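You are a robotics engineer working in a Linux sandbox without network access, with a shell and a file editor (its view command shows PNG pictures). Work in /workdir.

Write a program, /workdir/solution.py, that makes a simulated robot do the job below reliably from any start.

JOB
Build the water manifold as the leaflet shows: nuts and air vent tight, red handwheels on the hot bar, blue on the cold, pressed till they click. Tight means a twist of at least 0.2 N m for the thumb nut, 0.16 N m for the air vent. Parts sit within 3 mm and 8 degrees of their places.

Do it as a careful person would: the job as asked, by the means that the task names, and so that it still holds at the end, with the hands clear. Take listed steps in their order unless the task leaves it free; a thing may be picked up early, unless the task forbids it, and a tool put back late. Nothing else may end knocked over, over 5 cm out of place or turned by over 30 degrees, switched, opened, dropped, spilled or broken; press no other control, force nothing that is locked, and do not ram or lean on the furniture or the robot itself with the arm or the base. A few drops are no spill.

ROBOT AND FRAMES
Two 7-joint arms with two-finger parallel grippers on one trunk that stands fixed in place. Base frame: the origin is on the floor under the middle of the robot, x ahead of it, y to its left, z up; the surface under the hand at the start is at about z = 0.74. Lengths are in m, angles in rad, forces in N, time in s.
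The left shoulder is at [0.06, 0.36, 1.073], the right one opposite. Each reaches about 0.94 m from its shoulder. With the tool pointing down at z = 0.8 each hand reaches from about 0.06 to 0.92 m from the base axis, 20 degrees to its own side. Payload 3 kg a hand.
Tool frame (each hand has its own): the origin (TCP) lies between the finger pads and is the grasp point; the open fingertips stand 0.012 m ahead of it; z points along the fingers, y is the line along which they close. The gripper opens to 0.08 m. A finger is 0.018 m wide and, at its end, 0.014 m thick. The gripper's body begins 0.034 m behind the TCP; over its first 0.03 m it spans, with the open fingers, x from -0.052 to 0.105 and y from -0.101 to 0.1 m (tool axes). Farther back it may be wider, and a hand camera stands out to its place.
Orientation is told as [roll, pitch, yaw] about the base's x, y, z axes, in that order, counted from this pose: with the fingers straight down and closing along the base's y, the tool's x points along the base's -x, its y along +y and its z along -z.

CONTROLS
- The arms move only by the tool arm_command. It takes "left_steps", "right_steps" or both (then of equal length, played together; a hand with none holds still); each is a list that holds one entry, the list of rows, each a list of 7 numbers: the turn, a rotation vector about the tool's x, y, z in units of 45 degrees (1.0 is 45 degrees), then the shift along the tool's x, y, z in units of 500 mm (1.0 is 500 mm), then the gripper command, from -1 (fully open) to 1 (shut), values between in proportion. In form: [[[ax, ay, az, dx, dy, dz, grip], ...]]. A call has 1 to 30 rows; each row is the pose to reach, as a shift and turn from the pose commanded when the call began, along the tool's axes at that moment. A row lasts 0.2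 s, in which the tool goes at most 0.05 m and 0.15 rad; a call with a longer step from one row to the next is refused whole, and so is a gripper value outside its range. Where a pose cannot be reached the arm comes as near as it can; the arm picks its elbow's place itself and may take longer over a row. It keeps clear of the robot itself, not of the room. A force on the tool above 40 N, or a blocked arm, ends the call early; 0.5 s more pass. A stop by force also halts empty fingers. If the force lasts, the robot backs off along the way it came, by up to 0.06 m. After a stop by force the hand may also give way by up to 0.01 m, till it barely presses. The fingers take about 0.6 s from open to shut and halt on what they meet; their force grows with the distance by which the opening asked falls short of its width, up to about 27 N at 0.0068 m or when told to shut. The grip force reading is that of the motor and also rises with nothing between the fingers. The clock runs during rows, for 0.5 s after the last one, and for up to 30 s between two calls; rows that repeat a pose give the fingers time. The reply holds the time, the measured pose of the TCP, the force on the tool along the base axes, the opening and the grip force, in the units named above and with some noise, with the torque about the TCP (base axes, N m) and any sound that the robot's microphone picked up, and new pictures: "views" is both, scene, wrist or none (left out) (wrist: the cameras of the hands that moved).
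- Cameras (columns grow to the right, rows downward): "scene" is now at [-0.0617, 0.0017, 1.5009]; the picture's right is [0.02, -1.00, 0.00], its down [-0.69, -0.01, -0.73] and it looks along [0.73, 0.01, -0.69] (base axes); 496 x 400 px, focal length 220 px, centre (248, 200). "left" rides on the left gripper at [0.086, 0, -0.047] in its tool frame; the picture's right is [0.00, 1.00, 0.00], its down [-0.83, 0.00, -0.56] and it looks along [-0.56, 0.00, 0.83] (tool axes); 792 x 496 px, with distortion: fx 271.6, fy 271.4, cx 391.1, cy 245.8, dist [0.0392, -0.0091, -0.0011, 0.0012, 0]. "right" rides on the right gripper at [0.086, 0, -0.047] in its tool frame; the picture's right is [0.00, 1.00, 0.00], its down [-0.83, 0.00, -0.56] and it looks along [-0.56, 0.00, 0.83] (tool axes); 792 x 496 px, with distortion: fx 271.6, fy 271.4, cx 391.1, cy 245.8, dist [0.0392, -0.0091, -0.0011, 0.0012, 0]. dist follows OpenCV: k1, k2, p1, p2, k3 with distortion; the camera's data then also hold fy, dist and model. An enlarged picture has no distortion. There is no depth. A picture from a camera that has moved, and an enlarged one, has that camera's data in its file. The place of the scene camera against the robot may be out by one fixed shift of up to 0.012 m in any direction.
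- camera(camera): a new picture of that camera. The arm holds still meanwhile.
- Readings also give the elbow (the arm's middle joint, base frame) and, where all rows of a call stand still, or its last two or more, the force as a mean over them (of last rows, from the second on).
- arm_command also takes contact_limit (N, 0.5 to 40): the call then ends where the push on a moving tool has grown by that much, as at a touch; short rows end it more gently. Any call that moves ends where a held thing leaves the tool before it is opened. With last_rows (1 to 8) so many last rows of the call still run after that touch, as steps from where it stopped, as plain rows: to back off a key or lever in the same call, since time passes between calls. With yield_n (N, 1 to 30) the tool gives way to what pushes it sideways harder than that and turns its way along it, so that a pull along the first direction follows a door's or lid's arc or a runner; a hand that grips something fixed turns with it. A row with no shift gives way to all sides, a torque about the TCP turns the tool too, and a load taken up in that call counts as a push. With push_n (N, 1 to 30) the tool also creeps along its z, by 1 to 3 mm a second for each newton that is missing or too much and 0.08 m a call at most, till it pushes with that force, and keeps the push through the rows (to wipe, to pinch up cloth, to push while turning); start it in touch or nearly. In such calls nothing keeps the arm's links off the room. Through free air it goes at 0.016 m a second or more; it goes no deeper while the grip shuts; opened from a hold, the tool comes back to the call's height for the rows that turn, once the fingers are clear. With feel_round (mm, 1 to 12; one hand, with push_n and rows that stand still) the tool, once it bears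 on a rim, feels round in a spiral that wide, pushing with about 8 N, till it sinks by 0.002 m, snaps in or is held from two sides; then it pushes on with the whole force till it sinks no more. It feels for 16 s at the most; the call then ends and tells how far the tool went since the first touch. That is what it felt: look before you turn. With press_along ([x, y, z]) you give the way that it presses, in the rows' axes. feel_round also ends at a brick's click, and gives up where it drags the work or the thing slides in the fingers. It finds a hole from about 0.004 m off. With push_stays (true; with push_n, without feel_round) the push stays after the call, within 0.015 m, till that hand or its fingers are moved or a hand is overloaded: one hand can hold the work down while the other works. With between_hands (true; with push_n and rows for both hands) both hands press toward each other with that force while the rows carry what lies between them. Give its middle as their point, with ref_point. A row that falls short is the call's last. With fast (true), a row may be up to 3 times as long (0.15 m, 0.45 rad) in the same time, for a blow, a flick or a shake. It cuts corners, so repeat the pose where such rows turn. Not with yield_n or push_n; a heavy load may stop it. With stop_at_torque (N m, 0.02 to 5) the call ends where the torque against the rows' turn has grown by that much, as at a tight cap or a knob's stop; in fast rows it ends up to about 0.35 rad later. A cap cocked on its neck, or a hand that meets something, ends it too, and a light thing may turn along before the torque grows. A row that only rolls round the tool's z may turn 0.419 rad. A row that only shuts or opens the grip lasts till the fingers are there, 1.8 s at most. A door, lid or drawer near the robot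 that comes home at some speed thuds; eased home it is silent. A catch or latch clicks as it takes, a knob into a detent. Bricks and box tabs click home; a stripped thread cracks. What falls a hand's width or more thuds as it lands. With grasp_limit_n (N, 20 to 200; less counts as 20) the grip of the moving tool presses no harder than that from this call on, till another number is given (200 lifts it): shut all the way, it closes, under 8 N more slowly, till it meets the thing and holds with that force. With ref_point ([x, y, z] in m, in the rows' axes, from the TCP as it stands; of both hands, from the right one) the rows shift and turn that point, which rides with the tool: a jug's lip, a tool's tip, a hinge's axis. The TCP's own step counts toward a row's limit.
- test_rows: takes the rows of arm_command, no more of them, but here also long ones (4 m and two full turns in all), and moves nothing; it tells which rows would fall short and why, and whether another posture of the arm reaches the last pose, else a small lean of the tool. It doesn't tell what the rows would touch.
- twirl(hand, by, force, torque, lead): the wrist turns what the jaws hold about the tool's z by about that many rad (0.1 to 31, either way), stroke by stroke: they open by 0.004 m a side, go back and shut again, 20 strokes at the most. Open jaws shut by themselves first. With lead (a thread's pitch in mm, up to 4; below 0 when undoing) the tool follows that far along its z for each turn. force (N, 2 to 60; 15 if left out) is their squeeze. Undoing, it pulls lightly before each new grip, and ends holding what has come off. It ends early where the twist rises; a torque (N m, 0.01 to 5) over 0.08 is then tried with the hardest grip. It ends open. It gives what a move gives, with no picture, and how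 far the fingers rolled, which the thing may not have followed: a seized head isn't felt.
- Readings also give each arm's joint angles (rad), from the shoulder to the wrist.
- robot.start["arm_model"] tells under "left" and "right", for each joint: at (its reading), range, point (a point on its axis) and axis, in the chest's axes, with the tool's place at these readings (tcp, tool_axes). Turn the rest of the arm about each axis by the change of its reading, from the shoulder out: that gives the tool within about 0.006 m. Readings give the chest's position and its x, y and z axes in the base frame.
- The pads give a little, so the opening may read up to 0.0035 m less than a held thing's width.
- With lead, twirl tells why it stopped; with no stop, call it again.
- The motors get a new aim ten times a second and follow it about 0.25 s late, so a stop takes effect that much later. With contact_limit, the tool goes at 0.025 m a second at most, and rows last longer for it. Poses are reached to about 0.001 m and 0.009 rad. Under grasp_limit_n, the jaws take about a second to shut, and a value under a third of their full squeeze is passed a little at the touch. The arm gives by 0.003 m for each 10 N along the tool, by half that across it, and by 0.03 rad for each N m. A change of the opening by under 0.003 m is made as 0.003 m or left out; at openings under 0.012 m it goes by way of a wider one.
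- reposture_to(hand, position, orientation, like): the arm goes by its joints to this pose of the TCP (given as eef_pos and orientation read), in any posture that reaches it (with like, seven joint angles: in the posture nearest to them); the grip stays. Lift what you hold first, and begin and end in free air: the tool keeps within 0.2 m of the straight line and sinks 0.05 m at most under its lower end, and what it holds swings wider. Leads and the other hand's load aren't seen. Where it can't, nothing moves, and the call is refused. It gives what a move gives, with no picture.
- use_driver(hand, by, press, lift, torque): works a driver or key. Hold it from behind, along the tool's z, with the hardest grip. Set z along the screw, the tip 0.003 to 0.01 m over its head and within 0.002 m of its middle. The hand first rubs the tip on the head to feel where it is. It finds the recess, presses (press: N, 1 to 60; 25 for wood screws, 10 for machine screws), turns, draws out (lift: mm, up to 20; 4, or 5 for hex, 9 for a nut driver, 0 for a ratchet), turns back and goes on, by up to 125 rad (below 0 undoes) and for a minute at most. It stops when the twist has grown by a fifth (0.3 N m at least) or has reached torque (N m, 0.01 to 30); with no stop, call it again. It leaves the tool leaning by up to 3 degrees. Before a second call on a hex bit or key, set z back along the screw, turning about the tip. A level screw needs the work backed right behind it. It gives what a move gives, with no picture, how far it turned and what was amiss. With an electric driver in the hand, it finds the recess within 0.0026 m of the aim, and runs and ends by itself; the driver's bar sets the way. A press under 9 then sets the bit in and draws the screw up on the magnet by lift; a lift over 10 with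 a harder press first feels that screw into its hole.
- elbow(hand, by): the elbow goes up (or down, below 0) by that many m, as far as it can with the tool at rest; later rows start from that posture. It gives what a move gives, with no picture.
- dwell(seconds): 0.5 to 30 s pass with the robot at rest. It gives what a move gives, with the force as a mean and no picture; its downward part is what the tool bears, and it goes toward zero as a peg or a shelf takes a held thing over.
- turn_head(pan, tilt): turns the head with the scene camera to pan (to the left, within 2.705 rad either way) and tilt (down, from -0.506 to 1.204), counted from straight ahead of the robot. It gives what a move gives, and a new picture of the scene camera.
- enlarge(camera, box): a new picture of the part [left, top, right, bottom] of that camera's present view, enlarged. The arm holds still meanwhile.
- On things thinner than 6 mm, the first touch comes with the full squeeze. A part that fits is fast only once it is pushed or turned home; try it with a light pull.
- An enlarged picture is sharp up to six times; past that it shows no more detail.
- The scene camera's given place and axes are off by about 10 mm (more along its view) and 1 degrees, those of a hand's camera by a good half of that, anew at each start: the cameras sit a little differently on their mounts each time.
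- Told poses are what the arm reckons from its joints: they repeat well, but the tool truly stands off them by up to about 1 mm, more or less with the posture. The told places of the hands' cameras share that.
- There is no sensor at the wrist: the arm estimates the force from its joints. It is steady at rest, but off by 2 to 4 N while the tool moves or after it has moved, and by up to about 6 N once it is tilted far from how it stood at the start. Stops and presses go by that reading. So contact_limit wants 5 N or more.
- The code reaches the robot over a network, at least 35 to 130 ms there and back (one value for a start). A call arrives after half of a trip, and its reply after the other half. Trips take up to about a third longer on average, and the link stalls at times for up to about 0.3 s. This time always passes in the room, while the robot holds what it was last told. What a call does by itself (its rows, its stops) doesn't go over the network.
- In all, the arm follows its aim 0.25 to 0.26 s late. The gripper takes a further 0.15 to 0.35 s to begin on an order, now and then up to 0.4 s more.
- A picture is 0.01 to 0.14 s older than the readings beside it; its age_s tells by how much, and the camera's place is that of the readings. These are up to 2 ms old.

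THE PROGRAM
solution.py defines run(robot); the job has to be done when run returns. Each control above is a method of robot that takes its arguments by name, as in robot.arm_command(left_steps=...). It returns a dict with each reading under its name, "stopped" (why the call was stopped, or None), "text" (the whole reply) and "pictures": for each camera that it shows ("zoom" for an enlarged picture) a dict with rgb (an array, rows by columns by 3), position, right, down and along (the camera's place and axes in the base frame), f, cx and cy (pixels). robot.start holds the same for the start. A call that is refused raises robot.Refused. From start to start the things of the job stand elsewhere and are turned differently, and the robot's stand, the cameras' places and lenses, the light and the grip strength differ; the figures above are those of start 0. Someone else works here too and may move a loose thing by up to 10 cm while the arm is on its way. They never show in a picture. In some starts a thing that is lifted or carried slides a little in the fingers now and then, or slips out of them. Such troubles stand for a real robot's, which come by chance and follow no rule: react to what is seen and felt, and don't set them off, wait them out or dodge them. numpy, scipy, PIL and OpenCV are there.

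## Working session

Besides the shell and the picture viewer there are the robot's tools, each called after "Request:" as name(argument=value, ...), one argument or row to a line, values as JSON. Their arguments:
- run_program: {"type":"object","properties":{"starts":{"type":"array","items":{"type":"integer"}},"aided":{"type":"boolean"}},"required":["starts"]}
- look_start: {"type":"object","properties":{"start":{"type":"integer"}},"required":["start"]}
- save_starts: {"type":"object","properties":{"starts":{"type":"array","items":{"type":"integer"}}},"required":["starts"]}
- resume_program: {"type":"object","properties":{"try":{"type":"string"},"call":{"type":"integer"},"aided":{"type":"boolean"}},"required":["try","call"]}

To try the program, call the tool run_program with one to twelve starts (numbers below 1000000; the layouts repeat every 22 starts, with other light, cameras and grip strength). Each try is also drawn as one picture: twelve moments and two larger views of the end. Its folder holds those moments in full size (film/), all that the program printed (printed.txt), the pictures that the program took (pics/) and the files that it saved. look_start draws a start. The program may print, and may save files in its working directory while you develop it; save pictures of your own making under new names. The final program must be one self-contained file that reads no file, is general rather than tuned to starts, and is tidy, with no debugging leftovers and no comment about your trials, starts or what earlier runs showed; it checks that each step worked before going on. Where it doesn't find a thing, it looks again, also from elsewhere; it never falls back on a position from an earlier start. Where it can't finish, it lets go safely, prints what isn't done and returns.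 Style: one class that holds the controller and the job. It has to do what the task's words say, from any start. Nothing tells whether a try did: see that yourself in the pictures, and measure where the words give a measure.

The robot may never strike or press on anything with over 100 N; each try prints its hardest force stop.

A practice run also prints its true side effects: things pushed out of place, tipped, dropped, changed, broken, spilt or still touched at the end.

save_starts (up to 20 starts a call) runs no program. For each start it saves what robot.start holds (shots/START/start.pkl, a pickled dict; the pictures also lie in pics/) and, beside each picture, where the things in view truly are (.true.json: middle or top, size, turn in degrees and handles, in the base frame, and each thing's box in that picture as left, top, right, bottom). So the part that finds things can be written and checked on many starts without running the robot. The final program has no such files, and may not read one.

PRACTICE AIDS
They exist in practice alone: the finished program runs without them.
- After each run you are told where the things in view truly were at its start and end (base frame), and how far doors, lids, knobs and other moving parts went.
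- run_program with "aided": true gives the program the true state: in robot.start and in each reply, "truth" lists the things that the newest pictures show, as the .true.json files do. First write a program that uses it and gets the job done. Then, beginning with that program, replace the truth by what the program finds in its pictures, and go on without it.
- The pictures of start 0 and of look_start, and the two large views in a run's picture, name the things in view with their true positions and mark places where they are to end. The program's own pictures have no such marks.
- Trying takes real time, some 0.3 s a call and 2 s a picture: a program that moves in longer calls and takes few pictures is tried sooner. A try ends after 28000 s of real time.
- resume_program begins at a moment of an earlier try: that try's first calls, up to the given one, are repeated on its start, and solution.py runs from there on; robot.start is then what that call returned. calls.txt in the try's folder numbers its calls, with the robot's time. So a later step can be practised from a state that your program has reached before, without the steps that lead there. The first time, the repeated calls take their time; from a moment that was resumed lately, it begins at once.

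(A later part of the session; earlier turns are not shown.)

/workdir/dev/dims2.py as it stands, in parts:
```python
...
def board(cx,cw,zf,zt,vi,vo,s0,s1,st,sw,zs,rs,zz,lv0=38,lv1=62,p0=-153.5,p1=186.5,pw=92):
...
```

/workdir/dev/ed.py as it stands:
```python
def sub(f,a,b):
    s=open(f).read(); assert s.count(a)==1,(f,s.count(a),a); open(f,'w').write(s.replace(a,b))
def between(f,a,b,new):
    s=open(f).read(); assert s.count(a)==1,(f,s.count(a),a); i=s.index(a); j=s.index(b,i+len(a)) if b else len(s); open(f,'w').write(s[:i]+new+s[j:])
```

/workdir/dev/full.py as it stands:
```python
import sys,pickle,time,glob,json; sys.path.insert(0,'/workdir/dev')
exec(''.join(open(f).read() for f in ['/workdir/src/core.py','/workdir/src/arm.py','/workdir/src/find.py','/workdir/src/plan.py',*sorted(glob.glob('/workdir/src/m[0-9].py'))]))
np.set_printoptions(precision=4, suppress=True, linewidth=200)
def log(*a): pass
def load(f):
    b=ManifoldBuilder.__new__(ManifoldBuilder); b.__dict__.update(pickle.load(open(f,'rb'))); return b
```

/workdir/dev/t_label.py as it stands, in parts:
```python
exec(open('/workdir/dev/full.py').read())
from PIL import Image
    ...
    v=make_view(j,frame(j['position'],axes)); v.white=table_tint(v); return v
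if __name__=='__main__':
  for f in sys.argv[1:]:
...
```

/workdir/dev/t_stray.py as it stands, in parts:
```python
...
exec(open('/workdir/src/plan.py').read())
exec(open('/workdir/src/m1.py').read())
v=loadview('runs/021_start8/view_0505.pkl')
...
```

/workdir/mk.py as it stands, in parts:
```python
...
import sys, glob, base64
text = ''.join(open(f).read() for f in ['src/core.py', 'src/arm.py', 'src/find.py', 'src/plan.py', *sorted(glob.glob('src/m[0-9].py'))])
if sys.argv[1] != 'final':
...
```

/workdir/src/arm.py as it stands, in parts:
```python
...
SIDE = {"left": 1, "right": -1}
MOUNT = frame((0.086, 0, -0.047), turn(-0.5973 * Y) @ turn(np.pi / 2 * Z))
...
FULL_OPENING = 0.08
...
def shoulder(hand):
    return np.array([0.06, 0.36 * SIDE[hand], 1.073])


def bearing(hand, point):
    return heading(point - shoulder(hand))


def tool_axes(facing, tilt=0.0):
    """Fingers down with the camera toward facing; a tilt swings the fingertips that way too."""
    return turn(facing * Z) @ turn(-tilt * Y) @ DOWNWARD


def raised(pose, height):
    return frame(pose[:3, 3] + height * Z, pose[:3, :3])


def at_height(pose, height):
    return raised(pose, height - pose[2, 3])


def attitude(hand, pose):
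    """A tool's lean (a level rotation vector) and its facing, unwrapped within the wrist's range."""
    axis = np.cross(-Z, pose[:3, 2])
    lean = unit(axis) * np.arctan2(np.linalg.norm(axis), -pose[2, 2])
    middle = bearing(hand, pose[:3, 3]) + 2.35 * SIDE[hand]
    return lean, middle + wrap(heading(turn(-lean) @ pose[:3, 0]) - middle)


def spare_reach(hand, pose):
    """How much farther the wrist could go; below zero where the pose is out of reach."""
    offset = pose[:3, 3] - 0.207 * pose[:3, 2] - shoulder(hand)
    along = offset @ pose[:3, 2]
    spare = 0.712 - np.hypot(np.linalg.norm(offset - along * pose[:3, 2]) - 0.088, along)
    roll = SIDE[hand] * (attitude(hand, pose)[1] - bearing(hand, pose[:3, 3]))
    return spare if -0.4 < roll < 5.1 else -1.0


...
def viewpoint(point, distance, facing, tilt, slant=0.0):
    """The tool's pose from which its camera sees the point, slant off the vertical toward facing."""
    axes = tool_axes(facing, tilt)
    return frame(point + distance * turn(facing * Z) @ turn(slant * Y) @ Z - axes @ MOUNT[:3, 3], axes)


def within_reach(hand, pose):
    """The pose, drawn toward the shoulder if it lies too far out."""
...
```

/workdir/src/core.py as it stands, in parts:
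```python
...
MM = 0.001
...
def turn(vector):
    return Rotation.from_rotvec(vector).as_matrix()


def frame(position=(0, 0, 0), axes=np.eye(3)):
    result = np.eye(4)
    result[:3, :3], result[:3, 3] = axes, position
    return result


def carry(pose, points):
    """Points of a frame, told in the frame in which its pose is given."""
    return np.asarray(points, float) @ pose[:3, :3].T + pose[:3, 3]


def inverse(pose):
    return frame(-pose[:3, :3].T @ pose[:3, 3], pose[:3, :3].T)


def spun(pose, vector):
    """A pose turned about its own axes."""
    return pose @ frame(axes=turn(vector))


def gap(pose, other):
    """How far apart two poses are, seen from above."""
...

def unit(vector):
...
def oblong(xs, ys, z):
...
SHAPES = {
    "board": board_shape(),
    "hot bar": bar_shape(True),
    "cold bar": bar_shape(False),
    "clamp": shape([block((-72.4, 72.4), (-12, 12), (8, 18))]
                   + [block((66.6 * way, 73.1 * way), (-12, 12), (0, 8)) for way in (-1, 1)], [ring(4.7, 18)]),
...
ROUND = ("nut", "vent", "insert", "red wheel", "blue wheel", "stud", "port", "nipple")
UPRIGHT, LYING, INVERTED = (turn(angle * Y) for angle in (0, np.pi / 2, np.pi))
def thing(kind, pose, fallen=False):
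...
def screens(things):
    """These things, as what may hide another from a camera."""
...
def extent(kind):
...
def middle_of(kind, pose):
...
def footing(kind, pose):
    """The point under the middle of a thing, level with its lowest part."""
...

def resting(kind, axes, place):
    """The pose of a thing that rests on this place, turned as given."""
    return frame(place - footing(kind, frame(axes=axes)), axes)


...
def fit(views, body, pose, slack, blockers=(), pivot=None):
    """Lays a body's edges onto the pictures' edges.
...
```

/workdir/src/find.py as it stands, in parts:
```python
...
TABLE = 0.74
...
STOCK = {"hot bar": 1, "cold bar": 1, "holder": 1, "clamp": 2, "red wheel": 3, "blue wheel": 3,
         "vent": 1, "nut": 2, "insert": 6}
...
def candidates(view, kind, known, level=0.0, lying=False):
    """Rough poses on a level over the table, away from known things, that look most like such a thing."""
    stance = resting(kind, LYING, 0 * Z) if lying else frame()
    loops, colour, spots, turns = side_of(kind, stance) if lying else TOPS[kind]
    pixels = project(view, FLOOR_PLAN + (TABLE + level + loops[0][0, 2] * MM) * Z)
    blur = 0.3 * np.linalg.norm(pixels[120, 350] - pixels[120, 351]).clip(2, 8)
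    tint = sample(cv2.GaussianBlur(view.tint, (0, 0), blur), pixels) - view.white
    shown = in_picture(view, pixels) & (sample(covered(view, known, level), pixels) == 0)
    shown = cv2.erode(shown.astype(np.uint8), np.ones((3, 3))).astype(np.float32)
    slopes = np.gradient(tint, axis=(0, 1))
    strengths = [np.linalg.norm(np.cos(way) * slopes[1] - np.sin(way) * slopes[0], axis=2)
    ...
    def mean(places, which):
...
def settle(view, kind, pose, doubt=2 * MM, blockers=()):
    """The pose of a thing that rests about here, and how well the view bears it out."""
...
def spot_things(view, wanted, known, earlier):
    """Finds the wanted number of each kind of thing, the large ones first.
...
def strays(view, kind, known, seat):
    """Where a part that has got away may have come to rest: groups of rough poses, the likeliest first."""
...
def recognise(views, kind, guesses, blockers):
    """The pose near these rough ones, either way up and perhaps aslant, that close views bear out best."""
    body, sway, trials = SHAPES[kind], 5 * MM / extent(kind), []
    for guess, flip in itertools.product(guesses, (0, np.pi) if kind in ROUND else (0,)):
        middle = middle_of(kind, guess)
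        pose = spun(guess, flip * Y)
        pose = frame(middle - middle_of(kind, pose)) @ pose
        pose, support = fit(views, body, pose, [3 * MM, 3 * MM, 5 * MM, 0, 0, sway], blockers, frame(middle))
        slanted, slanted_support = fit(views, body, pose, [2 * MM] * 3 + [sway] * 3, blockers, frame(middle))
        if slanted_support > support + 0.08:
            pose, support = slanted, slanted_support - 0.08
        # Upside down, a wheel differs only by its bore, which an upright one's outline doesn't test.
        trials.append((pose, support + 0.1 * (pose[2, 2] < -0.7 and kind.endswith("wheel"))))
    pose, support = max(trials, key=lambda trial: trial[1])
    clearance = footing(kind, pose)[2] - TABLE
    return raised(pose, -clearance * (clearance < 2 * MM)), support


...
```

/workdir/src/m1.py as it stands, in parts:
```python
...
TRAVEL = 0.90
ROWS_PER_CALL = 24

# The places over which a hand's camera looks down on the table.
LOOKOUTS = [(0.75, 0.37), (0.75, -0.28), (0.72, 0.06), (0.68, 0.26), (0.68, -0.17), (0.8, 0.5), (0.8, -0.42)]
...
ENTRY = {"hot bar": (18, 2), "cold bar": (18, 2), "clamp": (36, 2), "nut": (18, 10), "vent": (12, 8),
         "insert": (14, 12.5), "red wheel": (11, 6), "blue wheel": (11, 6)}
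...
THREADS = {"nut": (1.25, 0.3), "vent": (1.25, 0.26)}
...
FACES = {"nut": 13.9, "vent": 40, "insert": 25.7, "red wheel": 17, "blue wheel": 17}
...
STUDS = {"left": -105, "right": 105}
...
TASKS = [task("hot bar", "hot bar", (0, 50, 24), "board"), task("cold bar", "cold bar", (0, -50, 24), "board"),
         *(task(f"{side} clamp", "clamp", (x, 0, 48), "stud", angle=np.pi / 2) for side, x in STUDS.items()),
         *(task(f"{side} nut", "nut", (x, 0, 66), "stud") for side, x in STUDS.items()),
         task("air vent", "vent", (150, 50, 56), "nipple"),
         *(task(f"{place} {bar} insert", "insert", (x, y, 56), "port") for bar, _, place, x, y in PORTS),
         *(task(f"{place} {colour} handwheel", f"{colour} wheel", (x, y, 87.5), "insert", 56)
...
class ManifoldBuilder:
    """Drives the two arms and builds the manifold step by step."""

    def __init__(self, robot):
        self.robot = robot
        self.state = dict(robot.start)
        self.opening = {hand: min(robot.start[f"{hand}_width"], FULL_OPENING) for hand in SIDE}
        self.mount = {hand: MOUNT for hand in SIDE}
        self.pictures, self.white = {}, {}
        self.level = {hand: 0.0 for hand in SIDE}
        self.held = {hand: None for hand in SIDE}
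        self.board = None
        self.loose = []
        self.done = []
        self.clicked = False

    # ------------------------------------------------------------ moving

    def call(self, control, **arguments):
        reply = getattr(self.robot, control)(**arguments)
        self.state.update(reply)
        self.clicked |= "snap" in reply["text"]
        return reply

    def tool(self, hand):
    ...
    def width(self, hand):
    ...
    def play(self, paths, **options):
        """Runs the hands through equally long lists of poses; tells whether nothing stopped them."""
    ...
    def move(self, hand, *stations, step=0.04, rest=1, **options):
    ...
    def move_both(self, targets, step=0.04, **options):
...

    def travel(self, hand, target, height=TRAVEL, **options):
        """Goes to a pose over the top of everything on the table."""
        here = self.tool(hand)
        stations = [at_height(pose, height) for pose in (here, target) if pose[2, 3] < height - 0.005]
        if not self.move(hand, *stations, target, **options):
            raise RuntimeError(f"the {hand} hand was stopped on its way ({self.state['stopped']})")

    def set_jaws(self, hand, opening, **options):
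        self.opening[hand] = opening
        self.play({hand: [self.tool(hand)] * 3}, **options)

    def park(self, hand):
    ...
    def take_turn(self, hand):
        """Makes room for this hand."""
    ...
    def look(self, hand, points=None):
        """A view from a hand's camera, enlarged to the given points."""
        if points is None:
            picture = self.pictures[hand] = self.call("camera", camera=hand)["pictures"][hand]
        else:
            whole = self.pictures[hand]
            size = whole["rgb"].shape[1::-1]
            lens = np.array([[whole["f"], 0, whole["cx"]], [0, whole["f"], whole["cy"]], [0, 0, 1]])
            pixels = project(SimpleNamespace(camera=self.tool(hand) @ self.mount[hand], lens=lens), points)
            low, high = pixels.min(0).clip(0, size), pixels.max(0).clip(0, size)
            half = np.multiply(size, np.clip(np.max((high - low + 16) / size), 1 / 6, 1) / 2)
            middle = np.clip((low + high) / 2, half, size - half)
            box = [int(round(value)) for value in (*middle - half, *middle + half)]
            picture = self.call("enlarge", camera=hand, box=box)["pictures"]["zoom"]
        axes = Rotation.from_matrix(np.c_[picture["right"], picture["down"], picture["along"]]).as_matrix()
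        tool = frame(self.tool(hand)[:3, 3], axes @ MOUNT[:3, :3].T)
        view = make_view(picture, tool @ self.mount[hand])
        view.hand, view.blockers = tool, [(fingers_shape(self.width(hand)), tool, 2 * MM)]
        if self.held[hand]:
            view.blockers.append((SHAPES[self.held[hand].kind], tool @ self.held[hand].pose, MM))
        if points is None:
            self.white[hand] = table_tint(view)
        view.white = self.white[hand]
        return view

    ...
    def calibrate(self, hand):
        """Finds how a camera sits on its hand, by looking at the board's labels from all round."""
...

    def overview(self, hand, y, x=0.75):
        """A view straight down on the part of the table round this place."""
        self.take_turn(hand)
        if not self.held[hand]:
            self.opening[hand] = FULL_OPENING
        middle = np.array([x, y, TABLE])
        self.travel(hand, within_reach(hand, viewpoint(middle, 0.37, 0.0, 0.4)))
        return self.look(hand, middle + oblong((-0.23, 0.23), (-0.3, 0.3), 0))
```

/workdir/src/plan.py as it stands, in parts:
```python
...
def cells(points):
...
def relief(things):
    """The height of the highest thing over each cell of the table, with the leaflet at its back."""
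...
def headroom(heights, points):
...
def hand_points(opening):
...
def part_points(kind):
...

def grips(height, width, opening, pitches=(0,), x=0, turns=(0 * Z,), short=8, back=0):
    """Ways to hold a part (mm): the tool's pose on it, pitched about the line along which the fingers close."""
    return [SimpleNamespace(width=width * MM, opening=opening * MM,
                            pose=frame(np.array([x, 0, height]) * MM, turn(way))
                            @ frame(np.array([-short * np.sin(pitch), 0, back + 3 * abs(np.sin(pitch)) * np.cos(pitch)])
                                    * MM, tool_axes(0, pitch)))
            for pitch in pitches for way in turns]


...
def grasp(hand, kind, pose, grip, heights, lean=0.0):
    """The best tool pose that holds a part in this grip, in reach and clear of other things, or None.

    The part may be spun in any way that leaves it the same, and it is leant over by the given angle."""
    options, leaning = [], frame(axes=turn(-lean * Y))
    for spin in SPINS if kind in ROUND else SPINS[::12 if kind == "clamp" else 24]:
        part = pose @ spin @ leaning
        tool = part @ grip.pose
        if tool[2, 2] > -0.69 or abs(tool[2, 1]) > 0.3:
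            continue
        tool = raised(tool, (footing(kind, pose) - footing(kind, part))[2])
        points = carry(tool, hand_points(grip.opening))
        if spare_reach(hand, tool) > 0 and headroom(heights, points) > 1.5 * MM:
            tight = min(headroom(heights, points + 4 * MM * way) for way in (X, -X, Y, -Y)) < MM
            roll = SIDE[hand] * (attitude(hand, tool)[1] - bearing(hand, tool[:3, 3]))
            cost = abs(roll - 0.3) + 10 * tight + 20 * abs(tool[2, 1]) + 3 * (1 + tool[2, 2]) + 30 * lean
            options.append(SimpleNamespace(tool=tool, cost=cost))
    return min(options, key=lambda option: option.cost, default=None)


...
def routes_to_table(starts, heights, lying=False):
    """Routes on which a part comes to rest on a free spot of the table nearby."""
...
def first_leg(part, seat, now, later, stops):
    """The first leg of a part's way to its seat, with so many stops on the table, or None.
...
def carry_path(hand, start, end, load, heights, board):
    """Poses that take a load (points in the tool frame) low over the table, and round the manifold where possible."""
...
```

```bash
cd /workdir; python3 - <<'E'
exec(open('dev/ed.py').read())
f='src/plan.py'
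between(f,'def grips(','SPINS = ','''def grips(height, short, width, opening, pitches=(0,), x=0):
    """Ways to hold a part at a point on it (mm), with the tool pitched about the line along which the fingers close.

    The TCP stays short of that point, the more so where the corners of the fingertips lead."""
    return [SimpleNamespace(width=width * MM, opening=opening * MM,
                            pose=frame(np.array([x, 0, height]) * MM, turn(way * Z) @ tool_axes(0, pitch))
                            @ frame(-(short + 3 * abs(np.sin(2 * pitch))) * MM * Z))
            for pitch in pitches for way in ((0, np.pi) if x else (0,))]


TILTS = (0, 0.15, 0.3, 0.45, 0.6, 0.72)
ALL_ROUND = sorted(np.arange(-19, 21) * np.pi / 20, key=abs)
BAR = (grips(15.5, 6.5, 32, 54, x=20.5) + grips(15.5, 6.5, 32, 43, TILTS[:2], x=20.5),
       grips(28, 8.5, 32, 46, TILTS[:3], x=17))
HANDWHEEL = (grips(8.5, 6.5, 33, 47, TILTS[:4]) + grips(8.5, 6.5, 33, 40, TILTS[:4]),
             grips(8.5, 6.5, 33, 46, ALL_ROUND) + grips(7.5, 9.5, 33, 46, [0.78]) + grips(11, 8, 33, 40, TILTS))
# For each kind of part, the grips in which it can be fitted, and further ones that only serve to move or turn it.
GRIPS = {
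    "hot bar": BAR, "cold bar": BAR, "red wheel": HANDWHEEL, "blue wheel": HANDWHEEL,
    "clamp": (grips(12, 3.5, 24, 42, TILTS[:3]) + grips(12, 3.5, 24, 32),
              grips(15, 7, 24, 34, TILTS) + grips(12, 5, 24, 34, TILTS, x=30)),
    "nut": (grips(8.7, 5.8, 27, 42) + grips(8.7, 5.8, 27, 34), grips(7.2, 7.3, 27, 40, ALL_ROUND)),
    "vent": (grips(26, 6, 28, 44) + grips(26, 6, 28, 36), grips(31, 5, 28, 41, ALL_ROUND)),
    "insert": (grips(19.5, 8, 22.6, 35, TILTS[:4]),
               grips(19.5, 8, 22.6, 35, TILTS[4:]) + grips(19.5, 5, 22.6, 35, ALL_ROUND)
               + grips(37, 2, 8, 24, (0, -0.3, -0.52, -0.62, -0.72, -0.8))),
}
# A part that is being turned over may be let go with a lean from which it rights itself.
LEANS = {"insert": (0, 0.08, 0.16), "vent": (0, 0.1, 0.2, 0.3), "nut": (0, 0.15, 0.3, 0.4),
         "red wheel": (0, 0.15, 0.3, 0.4), "blue wheel": (0, 0.15, 0.3, 0.4)}
''')
f='src/find.py'
sub(f,'''        if slanted_support > support + 0.08:
            pose, support = slanted, slanted_support - 0.08
''','''        if slanted_support > support + 0.08 * (abs(pose[2, 2]) > 0.9):
            pose, support = slanted, slanted_support
''')
sub(f,'''    stance = resting(kind, LYING, 0 * Z) if lying else frame()''','''    stance = resting(kind, LYING, 0 * Z) if lying else frame()''')
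sub(f,'''    for guess, flip in itertools.product(guesses, (0, np.pi) if kind in ROUND else (0,)):
        middle = middle_of(kind, guess)
        pose = spun(guess, flip * Y)
''','''    for guess, flip in itertools.product(guesses, (0, -0.27, np.pi) if kind in ROUND else (0,)):
        middle = middle_of(kind, guess)
        pose = spun(guess, flip * Y)
''')

f='src/m1.py'
between(f,'    def __init__(','    # ------------------------------------------------------------ moving','''    def __init__(self, robot):
        self.robot = robot
        self.state = dict(robot.start)
        self.opening = {hand: min(robot.start[f"{hand}_width"], FULL_OPENING) for hand in SIDE}
        self.mount = {hand: MOUNT for hand in SIDE}
        self.level = {hand: 0.0 for hand in SIDE}
        self.pictures, self.white = {}, {}
        self.board = None
        self.loose = []
        self.done = []
        self.held = None
        self.entered = None
        self.clicked = False
        self.last_place = None
        self.blanks = []

''')
sub(f,'''        reply = getattr(self.robot, control)(**arguments)
''','''        try:
            reply = getattr(self.robot, control)(**arguments)
        except self.robot.Refused as refusal:
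            raise RuntimeError(f"{control} was refused ({refusal})") from None
''')
between(f,'    def travel(','    def set_jaws(','''    def go(self, hand, *stations, **options):
        """A move through free air."""
        if not self.move(hand, *stations, **options):
            raise RuntimeError(f"the {hand} hand was stopped on its way ({self.state['stopped']})")

    def travel(self, hand, target, **options):
        """Goes to a pose over the top of everything on the table."""
        stations = [at_height(pose, TRAVEL) for pose in (self.tool(hand), target) if pose[2, 3] < TRAVEL - 0.005]
        self.go(hand, *stations, target, **options)

    def rise(self, hand):
        here = self.tool(hand)
        if here[2, 3] < TRAVEL - 0.005:
            self.go(hand, *(raised(here, height) for height in (0.007, 0.014, 0.021)),
                    at_height(here, max(TRAVEL, here[2, 3] + 0.021)))

    def line_up(self, hand, target):
        for _ in range(3):
            if gap(self.tool(hand), target) > 0.4 * MM:
                self.go(hand, target)
        if gap(self.tool(hand), target) > 2 * MM:
            raise RuntimeError(f"the {hand} hand does not reach its place")

''')
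sub(f,'''    def set_jaws(self, hand, opening, **options):
        self.opening[hand] = opening
        self.play({hand: [self.tool(hand)] * 3}, **options)''','''    def set_jaws(self, hand, opening):
        self.opening[hand] = opening
        self.play({hand: [self.tool(hand)] * 3})''')
sub(f,'''        if self.held[hand]:
            view.blockers.append((SHAPES[self.held[hand].kind], tool @ self.held[hand].pose, MM))
''','')
between(f,'    def overview(',None,'''    def overview(self, x, y):
        """A view straight down on the part of the table round this place, and the hand that took it."""
        hand, middle = "left" if y > 0.1 else "right", np.array([x, y, TABLE])
        self.take_turn(hand)
        self.opening[hand] = FULL_OPENING
        self.travel(hand, within_reach(hand, viewpoint(middle, 0.37, 0.0, 0.4)))
        return self.look(hand, middle + oblong((-0.23, 0.23), (-0.3, 0.3), 0))
'''.replace(', and the hand that took it',''))
E
cat > src/m2.py <<'E'

    def close_up(self, hand, kind, pose, margin, facing, tilt, slant):
        """A near view of a thing, from slant off the vertical toward facing."""
        top = np.r_[middle_of(kind, pose)[:2], carry(pose, SHAPES[kind].corners)[:, 2].max()]
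        spot = viewpoint(top, max(0.15, 0.7 * extent(kind)), facing, tilt, slant)
        self.take_turn(hand)
        self.opening[hand] = FULL_OPENING
        self.travel(hand, within_reach(hand, at_height(spot, max(spot[2, 3], TRAVEL))))
        return self.look(hand, surroundings(kind, pose, margin))

    def inspect(self, hand, kind, pose, tool):
        """Measures where a thing is, with the hand turned as in the given tool pose."""
        lean, facing = attitude(hand, tool)
        tilt = lean @ turn(facing * Z) @ -Y
        view = self.close_up(hand, kind, pose, 6 * MM, facing, tilt, 0.05 if kind in ROUND else 0.45)
        return self.confirm(view, kind, pose)

    @staticmethod
    def confirm(view, kind, pose, blockers=()):
        seen, support = settle(view, kind, pose, blockers=blockers)
        if support < 0.45:
            raise RuntimeError(f"the {kind} is not where it was")
        return at_height(seen, pose[2, 3])

    def assembly(self):
        return [thing("board", self.board), *(thing(job.kind, self.board @ job.seat) for job in self.done)]

    def find_board(self):
        for x, y in ((0.72, self.board[1, 3]), (0.68, -0.03), (0.68, 0.15)):
            view = self.overview(x, y)
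            trials = [settle(view, "board", pose, blockers=screens(thing(job.kind, pose @ job.seat) for job in self.done))
                      for pose in [self.board, *candidates(view, "board", [])]]
            pose, support = max(trials, key=lambda trial: trial[1])
            if support > 0.5:
                self.board = at_height(pose, TABLE)
                return
        raise RuntimeError("the mounting board is not to be seen")

    def survey(self, view):
        """Finds anew the things that stand on the table."""
        fallen = [each for each in self.loose if each.fallen]
        known = self.assembly() + fallen
        wanted = {kind: count - sum(each.kind == kind for each in known) for kind, count in STOCK.items()}
        self.loose = fallen + spot_things(view, wanted, known, [each for each in self.loose if not each.fallen])

    def missing(self, kind):
        return sum(each.kind == kind for each in self.assembly() + self.loose) < STOCK[kind]

    def hunt(self, view, job):
        """Looks for a part that has got away, in whatever way it has come to rest."""
        kind, known, trials = job.kind, self.assembly() + self.loose, []
        seat = raised(self.board @ job.seat, ENTRY[kind][1] * MM / 2)
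        for guesses in strays(view, kind, known, seat)[:3]:
            place = middle_of(kind, guesses[0])
            hand = "left" if place[1] > self.board[1, 3] else "right"
            views = [self.close_up(hand, kind, guesses[0], 0.035, bearing(hand, place) + SIDE[hand] * facing, tilt, slant)
                     for facing, tilt, slant in ((0, 0.3, 0.0), (2.8, 0.0, 0.5))]
            pose, support = recognise(views, kind, guesses[:4], screens(known))
            trials.append((pose, support - 0.2 * sum(gap(pose, blank) < 0.01 for blank in self.blanks)))
            if trials[-1][1] > 0.75:
                break
        pose, support = max(trials, key=lambda trial: trial[1], default=(None, 0))
        if support > 0.5:
            self.loose.append(thing(kind, pose, fallen=True))

    def locate(self, job):
        """Looks over the table till all parts of a task's kind are accounted for."""
        places = [each.pose[:3, 3] for each in self.loose if each.kind == job.kind]
        lost = self.missing(job.kind) and self.last_place is not None
        y = self.last_place[1] if lost else np.mean(places, axis=0)[1] if places else 0
        for index, lookout in enumerate(sorted(LOOKOUTS, key=lambda lookout: abs(lookout[1] - y))):
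            view = self.overview(*lookout)
            if self.missing(job.kind) and (lost or index > 1):
                self.hunt(view, job)
            self.survey(view)
            if not self.missing(job.kind):
                return

    # ------------------------------------------------------------ planning

    def heights(self, without=None, coming=()):
        return relief([each for each in (*self.assembly(), *self.loose, *coming) if each is not without])

    def plan(self, job, coming=()):
        """The next leg of a part's way to this task's seat, given the things that will be there by then."""
        parts = [each for each in self.loose if each.kind == job.kind]
        if not parts:
            raise RuntimeError(f"no {job.kind} is to be seen")
        parts.sort(key=lambda part: min(gap(part.pose, frame(shoulder(hand))) for hand in SIDE))
        options = sorted(itertools.product(range(3), parts), key=lambda option: not option[1].fallen)
        for stops, part in options:
            leg = first_leg(part, self.board @ job.seat, self.heights(part), self.heights(part, coming), stops)
            if leg:
                leg.last = not stops
                return leg
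        raise RuntimeError(f"no hand can bring a {job.kind} to its place")
E
cat > src/m3.py <<'E'

    # ------------------------------------------------------------ handling

    def pick(self, leg):
        """Measures where a part is, comes down on it and takes it in the planned grip."""
        hand, part = leg.hand, leg.part
        self.loose = [each for each in self.loose if each is not part]
        self.last_place = part.pose[:3, 3]
        seen = self.inspect(hand, part.kind, part.pose, leg.start)
        tool = seen @ inverse(part.pose) @ leg.start
        self.opening[hand] = leg.grip.opening
        self.travel(hand, raised(tool, 0.035))
        self.confirm(self.look(hand, surroundings(part.kind, seen, 6 * MM)), part.kind, seen, screens(self.assembly()))
        self.move(hand, tool, step=0.005, contact_limit=10)
        if np.linalg.norm((self.tool(hand) - tool)[:3, 3]) > 3 * MM:
            self.blanks.append(seen)
            raise RuntimeError(f"the fingers met something on the way down to the {part.kind}")
        self.set_jaws(hand, 0.0)
        if not -5 * MM < self.width(hand) - leg.grip.width < 2 * MM:
            self.blanks.append(seen)
            raise RuntimeError(f"the {part.kind} is not between the fingers")
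        leg.hold = inverse(self.tool(hand)) @ tool @ inverse(leg.grip.pose)
        leg.hold[1, 3] -= (leg.hold @ leg.grip.pose)[1, 3]
        self.held = leg
        self.check_hold()

    def check_hold(self):
        """Looks where the part now sits between the fingers; tells whether it is seen there."""
        hand, kind, hold = self.held.hand, self.held.part.kind, self.held.hold
        view = self.look(hand, surroundings(kind, self.tool(hand) @ hold, 8 * MM))
        slack = np.array([1.5 * MM, 0.3 * MM, MM, 0, 0.02, 0])
        trials = [fit([view], SHAPES[kind], view.hand @ hold, wider * slack, pivot=view.hand) for wider in (1, 3)]
        pose, support = trials[int(trials[1][1] > trials[0][1] + 0.1)]
        seen = inverse(view.hand) @ pose
        shift, ray = (seen - hold)[:3, 3], unit(hold[:3, 3] - self.mount[hand][:3, 3])
        if support > 0.45 and (np.linalg.norm(np.cross(shift, ray)) > MM or abs(shift @ ray) > 3 * MM):
            self.held.hold = seen
        return support > 0.45

    def aim(self):
        """The tool pose that puts the held part at its goal."""
        return self.held.end @ inverse(self.held.grip.pose) @ inverse(self.held.hold)

    def haul(self, height):
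        """Carries the held part to this height over its goal."""
        hand, load = self.held.hand, carry(self.held.hold, part_points(self.held.part.kind))
        self.go(hand, raised(self.tool(hand), 0.018), step=0.006, rest=0)
        target = raised(self.aim(), height)
        self.go(hand, *carry_path(hand, self.tool(hand), target, load, self.heights(), self.board), target)

    def lower(self, hand, target, limit=10):
        """Comes down till something bears the load; gives the height left over the target."""
        self.move(hand, raised(target, -0.004), step=0.002, rest=0, contact_limit=limit)
        return self.tool(hand)[2, 3] - target[2, 3]

    def ease_off(self, hand):
        """Takes the load off a hand that is pressing down."""
        self.move(hand, raised(self.tool(hand), max(self.state[f"{hand}_force"][2], 0) * 0.5 * MM), step=0.004)

    def release(self):
        leg, self.held = self.held, None
        self.set_jaws(leg.hand, leg.grip.opening)
        self.rise(leg.hand)

    def set_down(self):
        """Puts the held part on the table at its goal."""
        leg = self.held
        self.haul(0.014)
        self.check_hold()
        self.lower(leg.hand, self.aim(), 6)
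        self.last_place = leg.goal[:3, 3]
        if not leg.part.fallen:
            self.loose.append(thing(leg.part.kind, leg.goal))
        self.release()

    def fetch(self, job, coming=()):
        """Moves a part about until it can go straight to its seat; gives that last leg."""
        for _ in range(5):
            self.locate(job)
            leg = self.plan(job, coming)
            if leg.last:
                return leg
            self.pick(leg)
            self.set_down()
        raise RuntimeError(f"the {job.kind} could not be brought within reach")

    def draw_board_near(self):
        """Draws the board by its studs to where both hands reach all over it."""
        studs = {hand: carry(self.board, (x * MM, 0, 0.075)) for hand, x in STUDS.items()}
        hooks = {}
        for hand, stud in studs.items():
            axes = tool_axes(SIDE[hand] * np.pi / 2)
            leaning = [frame(stud, turn(-lean * Y) @ axes) for lean in (0, 0.1, 0.2, 0.3, 0.4)]
            hooks[hand] = next((pose for pose in leaning if spare_reach(hand, pose) > 0.005), leaning[-1])
            self.opening[hand] = 0.03
        self.move_both({hand: at_height(pose, TRAVEL) for hand, pose in hooks.items()})
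        if self.move_both(hooks, step=0.005, contact_limit=10):
            drawn = {hand: frame((BOARD_X - 0.011, *pose[1:3, 3]), pose[:3, :3]) for hand, pose in hooks.items()}
            self.move_both(drawn, step=0.006)
            self.move_both({hand: frame(0.008 * X) @ self.tool(hand) for hand in SIDE})
        self.move_both({hand: at_height(self.tool(hand), TRAVEL) for hand in SIDE})
E
cat > src/m4.py <<'E'

    # ------------------------------------------------------------ fitting

    def find_seat(self, job, leg):
        """Measures what is to take the part, and sets the leg's end right by it."""
        host = self.board @ job.host_pose
        if job.host == "board":
            self.take_turn(leg.hand)
            self.opening[leg.hand] = FULL_OPENING
            self.travel(leg.hand, raised(leg.end, 0.06))
            view = self.look(leg.hand, surroundings("board", host, 6 * MM))
            seen = self.confirm(view, "board", host, screens(self.assembly()[1:]))
        else:
            seen = self.inspect(leg.hand, job.host, host, leg.end)
        leg.end, leg.goal = (seen @ inverse(host) @ pose for pose in (leg.end, leg.goal))

    def push(self, hand, home, force, until=lambda: False):
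        """Pushes straight down in short steps, each of which takes out the arm's sideways give."""
        for _ in range(24):
            if until() or self.state[f"{hand}_force"][2] > force or self.tool(hand)[2, 3] < home[2, 3] - 3 * MM:
                break
            self.move(hand, at_height(home, self.tool(hand)[2, 3] - 2.5 * MM), step=1.3 * MM, rest=0)
        return self.tool(hand)[2, 3] - home[2, 3]

    def jiggle(self, hand, sway):
        """Rubs the held part round on what it rests on, so that it can slip in."""
        here, narrow = self.tool(hand), self.held.part.kind not in ROUND
        ways = np.array([unit(here[:3, 0] * [1, 1, 0]), here[:3, 1] * (0.4 if narrow else 1)])
        shifts = [sway * min(k / 3, 1, (24 - k) / 3) * np.array([np.cos(0.6 * k), np.sin(0.6 * k)]) @ ways
                  for k in range(1, 25)]
        self.play({hand: [frame(shift - 3 * MM * Z) @ here for shift in shifts]})

    def enter(self, job):
        """Lowers the held part until it has entered what takes it; gives the height left."""
        hand, (meets, rests) = self.held.hand, np.multiply(ENTRY[job.kind], MM)
        for sway in (0, 1.5 * MM, 2.5 * MM):
            if not self.check_hold():
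                raise RuntimeError(f"the {job.kind} is not seen between the fingers")
            home = self.aim()
            if sway:
                self.jiggle(hand, sway)
                home[:2, 3] = self.tool(hand)[:2, 3]
            else:
                self.line_up(hand, raised(home, meets + 0.005))
            left = self.lower(hand, home)
            if self.width(hand) < self.held.grip.width - 5 * MM or left < -3 * MM:
                raise RuntimeError(f"the {job.kind} has missed its seat")
            if left < rests:
                return left
        raise RuntimeError(f"the {job.kind} does not go in")

    def set_in(self, job):
        """Brings a part to its seat and enters it there."""
        leg = self.fetch(job)
        self.find_seat(job, leg)
        self.pick(leg)
        self.haul(ENTRY[job.kind][0] * MM + 0.008)
        self.clicked = False
        leg.left = self.enter(job)
        hand, leg.home, self.entered = leg.hand, self.aim(), leg
        if job.kind in THREADS:
            self.held = None
            return
        if job.kind == "insert":
            self.push(hand, leg.home, 13, lambda: self.tool(hand)[2, 3] - leg.home[2, 3] < 9 * MM)
        elif job.kind in ROUND:
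            self.push(hand, leg.home, 20, lambda: self.clicked)
        self.ease_off(hand)
        self.release()

    def screw_tight(self, kind):
        leg, hand, (lead, torque) = self.entered, self.entered.hand, THREADS[kind]
        if self.opening[hand]:
            self.take_turn(hand)
            self.opening[hand] = leg.grip.opening
            self.travel(hand, raised(leg.home, 0.035))
            self.lower(hand, raised(leg.home, leg.left + 0.004))
        for by in (31, 31, 31, 12, 12):
            reply = self.call("twirl", hand=hand, by=by, force=28, torque=torque, lead=lead)
            self.opening[hand] = self.width(hand)
            leg.left = max(leg.left - reply["fingers rolled"] / (2 * np.pi) * lead * MM, 0)
            if "rose to the torque" in reply["text"]:
                break
            self.move(hand, frame(leg.home[:3, 3] + leg.left * Z, self.tool(hand)[:3, :3]))
        else:
            self.unwind(hand)
            raise RuntimeError(f"the {kind} does not come tight")
        self.call("twirl", hand=hand, by=1.5, force=28, torque=torque, lead=lead)
        self.unwind(hand)

    def unwind(self, hand):
        """Opens the jaws, rolls the wrist back from the end of its range and goes up."""
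        self.set_jaws(hand, self.entered.grip.opening)
        way = -SIDE[hand] * np.sign(self.state[f"{hand}_joint angles"][6] + np.pi / 4)
        here = self.tool(hand)
        self.play({hand: [frame(here[:3, 3], turn(way * 0.12 * k * Z) @ here[:3, :3]) for k in range(1, 8)]})
        self.rise(hand)

    def press(self, kind, force):
        """Sets the fingertips on the entered part and presses with this force; gives its height over its seat."""
        hand, tips = self.entered.hand, self.entered.goal[:3, 3] + (FACES[kind] + 12) * MM * Z
        home = frame(tips, tool_axes(attitude(hand, self.entered.home)[1]))
        if spare_reach(hand, home) < 0:
            hand = max(SIDE, key=lambda hand: -gap(home, frame(shoulder(hand))))
            home = frame(tips, tool_axes(bearing(hand, tips) + 0.3 * SIDE[hand]))
        self.take_turn(hand)
        self.opening[hand] = 0.012
        self.travel(hand, raised(home, 0.02))
        self.line_up(hand, raised(home, 0.02))
        self.lower(hand, home, 6)
        left = self.push(hand, home, force, lambda: self.clicked)
        self.rise(hand)
        return left

    def fasten(self, job):
        """Screws or presses the entered part home, and feels that it is there."""
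        if job.kind in THREADS:
            self.screw_tight(job.kind)
            self.entered.left = self.press(job.kind, 0)
            if abs(self.entered.left) > 2.5 * MM:
                raise RuntimeError(f"the {job.kind} is not down on its seat")
        elif job.kind in FACES:
            for force in (30, 34):
                if self.clicked or abs(self.press(job.kind, force)) < (2 if job.kind == "insert" else 0.8) * MM:
                    return
            if not self.clicked:
                self.entered, self.last_place = None, self.entered.goal[:3, 3]
                raise RuntimeError(f"the {job.kind} does not go home")

    def install(self, job):
        if job is TASKS[0]:  # its nipple may be in the way of the hand that takes the cold bar
            self.fetch(TASKS[1], [thing(job.kind, self.board @ job.seat)])
        if not self.entered:
            self.set_in(job)
        self.fasten(job)
        self.done.append(job)
        self.entered, self.last_place, self.blanks = None, None, []

    # ------------------------------------------------------------ the whole job

    def let_go(self):
        """Gets both hands up and empty."""
        if self.held:
            self.set_jaws(self.held.hand, 0.0)
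            if self.width(self.held.hand) > self.held.grip.width - 5 * MM:
                self.put_aside()
            else:
                self.held, self.last_place = None, self.tool(self.held.hand)[:3, 3]
        for hand in SIDE:
            if self.tool(hand)[2, 3] < TRAVEL - 0.005:
                self.set_jaws(hand, np.clip(self.width(hand) + 0.006, 0.012, FULL_OPENING))
                self.rise(hand)

    def put_aside(self):
        """Sets the held part down on a free spot, or else where it was taken from."""
        leg = self.held
        legs = itertools.chain(routes_to_table([leg], self.heights()), routes_to_table([leg], self.heights(), True))
        self.held = next(legs, leg)
        if self.held is leg:
            leg.end, leg.goal = leg.start, leg.part.pose
        self.set_down()

    def attempt(self, step, *arguments):
        """Carries out a step; where something goes wrong, takes stock and begins the step anew."""
        for tries in range(ATTEMPTS):
            try:
                if tries:
                    self.let_go()
                    self.loose = [each for each in self.loose if not each.fallen]
                    self.find_board()
                return step(*arguments)
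            except RuntimeError as trouble:
                print(f"Trouble: {trouble}.")
        raise RuntimeError("it keeps going wrong")

    def set_up(self):
        if max(carry(self.board, np.outer(list(STUDS.values()), X) * MM)[:, 0]) > BOARD_X + 0.015:
            self.draw_board_near()
        self.find_board()
        if abs(self.board[0, 3] - BOARD_X) > 0.02:
            raise RuntimeError("the mounting board is not within easy reach")
        for lookout in LOOKOUTS[:2]:
            self.survey(self.overview(*lookout))

    def withdraw(self):
        for _ in range(ATTEMPTS):
            try:
                self.let_go()
                for hand in SIDE:
                    self.park(hand)
                return
            except RuntimeError as trouble:
                print(f"Trouble: {trouble}.")

    def build(self):
        try:
            for hand in SIDE:
                self.calibrate(hand)
            self.attempt(self.set_up)
            for job in TASKS:
                self.attempt(self.install, job)
            print("The manifold is built.")
        except RuntimeError as trouble:
            print(f"Stopped, since {trouble}. Not done: {', '.join(job.name for job in TASKS[len(self.done):])}.")
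        self.withdraw()


def run(robot):
    ManifoldBuilder(robot).build()
E
python3 - <<'E'
exec(open('/workdir/dev/ed.py').read())
sub('/workdir/src/m1.py','ROWS_PER_CALL = 24\n','BOARD_X = 0.70\nROWS_PER_CALL = 24\nATTEMPTS = 7\n')
sub('/workdir/src/core.py','def resting(','''def surroundings(kind, pose, margin):
    corners = carry(pose, SHAPES[kind].corners)
    return np.vstack([corners + margin * way for way in (X, -X, Y, -Y)])


def resting(''')
E
cat > dev/t_plan.py <<'E'
exec(open('/workdir/dev/full.py').read())
def load2(f):
    b=load(f); b.done=[j for j in TASKS if j.name in [d.name for d in b.done]]; b.loose=[thing(t.kind,t.pose) for t in b.loose]; return b
def show(b,job,leg,t0,force=False):
    gi=[g is leg.grip for g in sum(GRIPS[job.kind],[])].index(True)
    tl=lambda p:round(float(attitude(leg.hand,p)[0]@turn(attitude(leg.hand,p)[1]*Z)@-Y),2)
    if force or not leg.last or gi or leg.cost>8: print('  ',job.name,leg.hand,'grip',gi,'tilt',tl(leg.start),tl(leg.end),'cost',round(leg.cost,1),leg.part.pose[:2,3],'' if leg.last else ('->',leg.goal[:2,3],leg.goal[:3,2].round(1)),round(time.time()-t0,1))
def sim(b,job,coming=(),force=False,take=True):
    for _ in range(4):
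        t0=time.time(); leg=b.plan(job,coming); show(b,job,leg,t0,force)
        if leg.last and not take: return
        b.loose=[o for o in b.loose if o is not leg.part]
        load_=carry(inverse(leg.grip.pose),part_points(job.kind)); t0=time.time()
        ps=carry_path(leg.hand,raised(leg.start,.018),raised(leg.end,ENTRY[job.kind][0]*MM+.008 if leg.last else .014),load_,b.heights(),b.board)
        PATHS.append((job,leg,ps,time.time()-t0))
        if leg.last: return
        b.loose.append(thing(job.kind,leg.goal,leg.part.fallen))
PATHS=[]
if __name__=='__main__':
  for f in sys.argv[1:]:
    b=load2(f); print(f,len(b.loose)); PATHS.clear(); im=np.clip((b.heights()-TABLE)*2500,0,255).astype(np.uint8)
    for job in TASKS[len(b.done):]:
        try:
            if job is TASKS[0]: sim(b,TASKS[1],[thing(job.kind,b.board@job.seat)],take=False)
            sim(b,job)
        except RuntimeError as e: print('  ',job.name,'FAIL',e)
        b.done.append(job)
    im=cv2.cvtColor(cv2.resize(im,None,fx=2,fy=2),cv2.COLOR_GRAY2BGR)
    for job,leg,ps,t in PATHS:
        P=np.array([p[:3,3] for p in ps]); c=(cells(P)[:,::-1]*2)
        for a,d,z in zip(c,c[1:],P[:,2]): k=int(np.clip((z-.77)/.12,0,1)*255); cv2.line(im,tuple(map(int,a)),tuple(map(int,d)),(255-k,128,k),1)
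    cv2.imwrite('v/a.png',im[::-1,::-1]); print('  path time',round(max(p[3] for p in PATHS),1),'min spare',round(min(spare_reach(l.hand,p) for j,l,ps,t in PATHS for p in ps),4))
E
ls runs/021_start4/state*; OMP_NUM_THREADS=1 python3 dev/t_plan.py runs/021_start4/state_*_cold_bar.pkl
```

```text
runs/021_start4/state_0052_hot_bar.pkl
runs/021_start4/state_0076_cold_bar.pkl
runs/021_start4/state_0098_left_clamp.pkl
runs/021_start4/state_0119_right_clamp.pkl
runs/021_start4/state_0140_left_nut.pkl
runs/021_start4/state_0187_right_nut.pkl
runs/021_start4/state_0218_air_vent.pkl
runs/021_start4/state_0245_left_hot_insert.pkl
runs/021_start4/state_0282_middle_hot_insert.pkl
runs/021_start4/state_0318_right_hot_insert.pkl
runs/021_start4/state_0357_left_cold_insert.pkl
runs/021_start4/state_0393_middle_cold_insert.pkl
runs/021_start4/state_0431_right_cold_insert.pkl
runs/021_start4/state_0469_left_red_handwheel.pkl
runs/021_start4/state_0499_middle_red_handwheel.pkl
runs/021_start4/state_0528_right_red_handwheel.pkl
runs/021_start4/state_0530_trouble.pkl
runs/021_start4/state_0540_trouble.pkl
runs/021_start4/state_0550_trouble.pkl
runs/021_start4/state_0560_trouble.pkl
runs/021_start4/state_0570_trouble.pkl
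runs/021_start4/state_0578_crash.pkl
runs/021_start4/state_0076_cold_bar.pkl 18
   left nut right grip 0 tilt 0.0 0.0 cost 0.3 [ 0.6795 -0.3544] ('->', array([ 0.616, -0.184]), array([0., 0., 1.])) 18.0
   right nut FAIL no nut is to be seen
   middle cold insert left grip 1 tilt 0.15 0.15 cost 0.2 [0.8494 0.4582]  0.1
   right cold insert left grip 1 tilt 0.15 0.15 cost 0.2 [0.8687 0.5042]  0.1
   left red handwheel right grip 2 tilt 0.3 0.3 cost 0.4 [ 0.673  -0.2904]  0.1
   middle red handwheel right grip 2 tilt 0.3 0.3 cost 0.6 [ 0.8998 -0.4021]  0.1
   right red handwheel right grip 18 tilt 0.79 0.79 cost 2.0 [ 0.9383 -0.2532] ('->', array([ 0.712, -0.264]), array([0., 0., 1.])) 1.0
  path time 1.0 min spare 0.0015
```

```bash
cd /workdir; python3 - <<'E'
exec(open('dev/ed.py').read())
f='src/plan.py'
sub(f,'''        if tool[2, 2] > -0.69 or abs(tool[2, 1]) > 0.3:
            continue
        tool = raised(tool, (footing(kind, pose) - footing(kind, part))[2])
        points = carry(tool, hand_points(grip.opening))
        if spare_reach(hand, tool) > 0 and headroom(heights, points) > 1.5 * MM:
''','''        if tool[2, 2] > -0.69 or abs(tool[2, 1]) > 0.3 or spare_reach(hand, tool) < 0:
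            continue
        if lean:
            tool = raised(tool, (footing(kind, pose) - footing(kind, part))[2])
        points = carry(tool, hand_points(grip.opening))
        if headroom(heights, points) > 1.5 * MM:
''')
f='src/arm.py'
sub(f,'''    roll = SIDE[hand] * (attitude(hand, pose)[1] - bearing(hand, pose[:3, 3]))
    return spare if -0.4 < roll < 5.1 else -1.0''','''    return spare if spare < 0 or -0.4 < roll(hand, pose) < 5.1 else -1.0''')
sub(f,'''def spare_reach(''','''def roll(hand, pose):
    """How far the tool's facing is turned from straight out toward the hand's own side."""
    return SIDE[hand] * (attitude(hand, pose)[1] - bearing(hand, pose[:3, 3]))


def spare_reach(''')
f='src/plan.py'
sub(f,'''            roll = SIDE[hand] * (attitude(hand, tool)[1] - bearing(hand, tool[:3, 3]))
            cost = abs(roll - 0.3) +''','''            cost = abs(roll(hand, tool) - 0.3) +''')
E
OMP_NUM_THREADS=1 python3 dev/t_plan.py runs/021_start5/state_*_hot_bar.pkl  runs/021_start0/state_*_hot_bar.pkl runs/021_start1/state_*_cold_bar.pkl
```

```text
runs/021_start5/state_0052_hot_bar.pkl 10
   cold bar right grip 4 tilt 0.15 0.15 cost 0.1 [ 0.7152 -0.1556] ('->', array([ 0.6955, -0.1585]), array([0., 0., 1.])) 0.5
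   cold bar right grip 4 tilt 0.15 0.15 cost 1.9 [ 0.6955 -0.1585]  0.0
   hot bar FAIL no hot bar is to be seen
   cold bar right grip 4 tilt 0.15 0.15 cost 1.9 [ 0.6955 -0.1585]  0.0
   left clamp FAIL no clamp is to be seen
   right clamp FAIL no clamp is to be seen
   left nut right grip 0 tilt 0.0 0.0 cost 0.5 [ 0.6577 -0.3573] ('->', array([ 0.632, -0.168]), array([0., 0., 1.])) 12.3
   left hot insert FAIL no insert is to be seen
   middle hot insert FAIL no insert is to be seen
   right hot insert FAIL no insert is to be seen
   left cold insert FAIL no insert is to be seen
   middle cold insert FAIL no insert is to be seen
   right cold insert FAIL no insert is to be seen
   left red handwheel right grip 2 tilt 0.3 0.3 cost 0.4 [ 0.7174 -0.3106]  0.1
   middle red handwheel right grip 3 tilt 0.45 0.45 cost 0.9 [ 0.9081 -0.3433]  0.0
   right red handwheel right grip 3 tilt 0.45 0.45 cost 1.1 [ 0.9181 -0.2766]  0.0
  path time 1.0 min spare 0.0028
runs/021_start0/state_0052_hot_bar.pkl 10
   cold bar right grip 0 tilt 0.0 0.0 cost 0.1 [ 0.7394 -0.1638] ('->', array([ 0.6955, -0.1765]), array([0., 0., 1.])) 0.3
   hot bar FAIL no hot bar is to be seen
   left clamp FAIL no clamp is to be seen
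   right clamp FAIL no clamp is to be seen
   left nut right grip 0 tilt 0.0 0.0 cost 0.4 [ 0.6068 -0.2753] ('->', array([ 0.616, -0.184]), array([0., 0., 1.])) 8.1
   left hot insert FAIL no insert is to be seen
   middle hot insert FAIL no insert is to be seen
   right hot insert FAIL no insert is to be seen
   left cold insert FAIL no insert is to be seen
   middle cold insert FAIL no insert is to be seen
   right cold insert FAIL no insert is to be seen
   left red handwheel right grip 2 tilt 0.3 0.3 cost 0.3 [ 0.7496 -0.308 ]  0.1
   middle red handwheel right grip 1 tilt 0.15 0.15 cost 0.4 [ 0.8458 -0.3986]  0.1
   right red handwheel right grip 3 tilt 0.45 0.45 cost 1.0 [ 0.9056 -0.2676]  0.0
  path time 0.9 min spare 0.0038
runs/021_start1/state_0074_cold_bar.pkl 19
   cold bar right grip 6 tilt 0.0 0.0 cost 0.1 [ 0.7418 -0.1727] ('->', array([ 0.6955, -0.1745]), array([0., 0., 1.])) 0.2
   cold bar right grip 4 tilt 0.15 0.15 cost 11.9 [ 0.6955 -0.1745]  0.0
   left nut right grip 0 tilt 0.0 0.0 cost 0.4 [ 0.629  -0.2461] ('->', array([ 0.616, -0.184]), array([0., 0., 1.])) 5.9
   middle cold insert left grip 1 tilt 0.15 0.15 cost 0.2 [0.8623 0.4238]  0.1
   right cold insert left grip 2 tilt 0.3 0.3 cost 0.4 [0.884  0.4688]  0.1
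   left red handwheel right grip 2 tilt 0.3 0.3 cost 0.4 [ 0.7033 -0.2498]  0.1
   middle red handwheel right grip 1 tilt 0.15 0.15 cost 0.5 [ 0.8428 -0.253 ]  0.1
   right red handwheel right grip 1 tilt 0.15 0.15 cost 0.5 [ 0.8683 -0.4026]  0.0
   right blue handwheel right grip 1 tilt 0.15 0.15 cost 0.4 [ 0.8509 -0.3252]  0.1
  path time 0.9 min spare 0.0039
```

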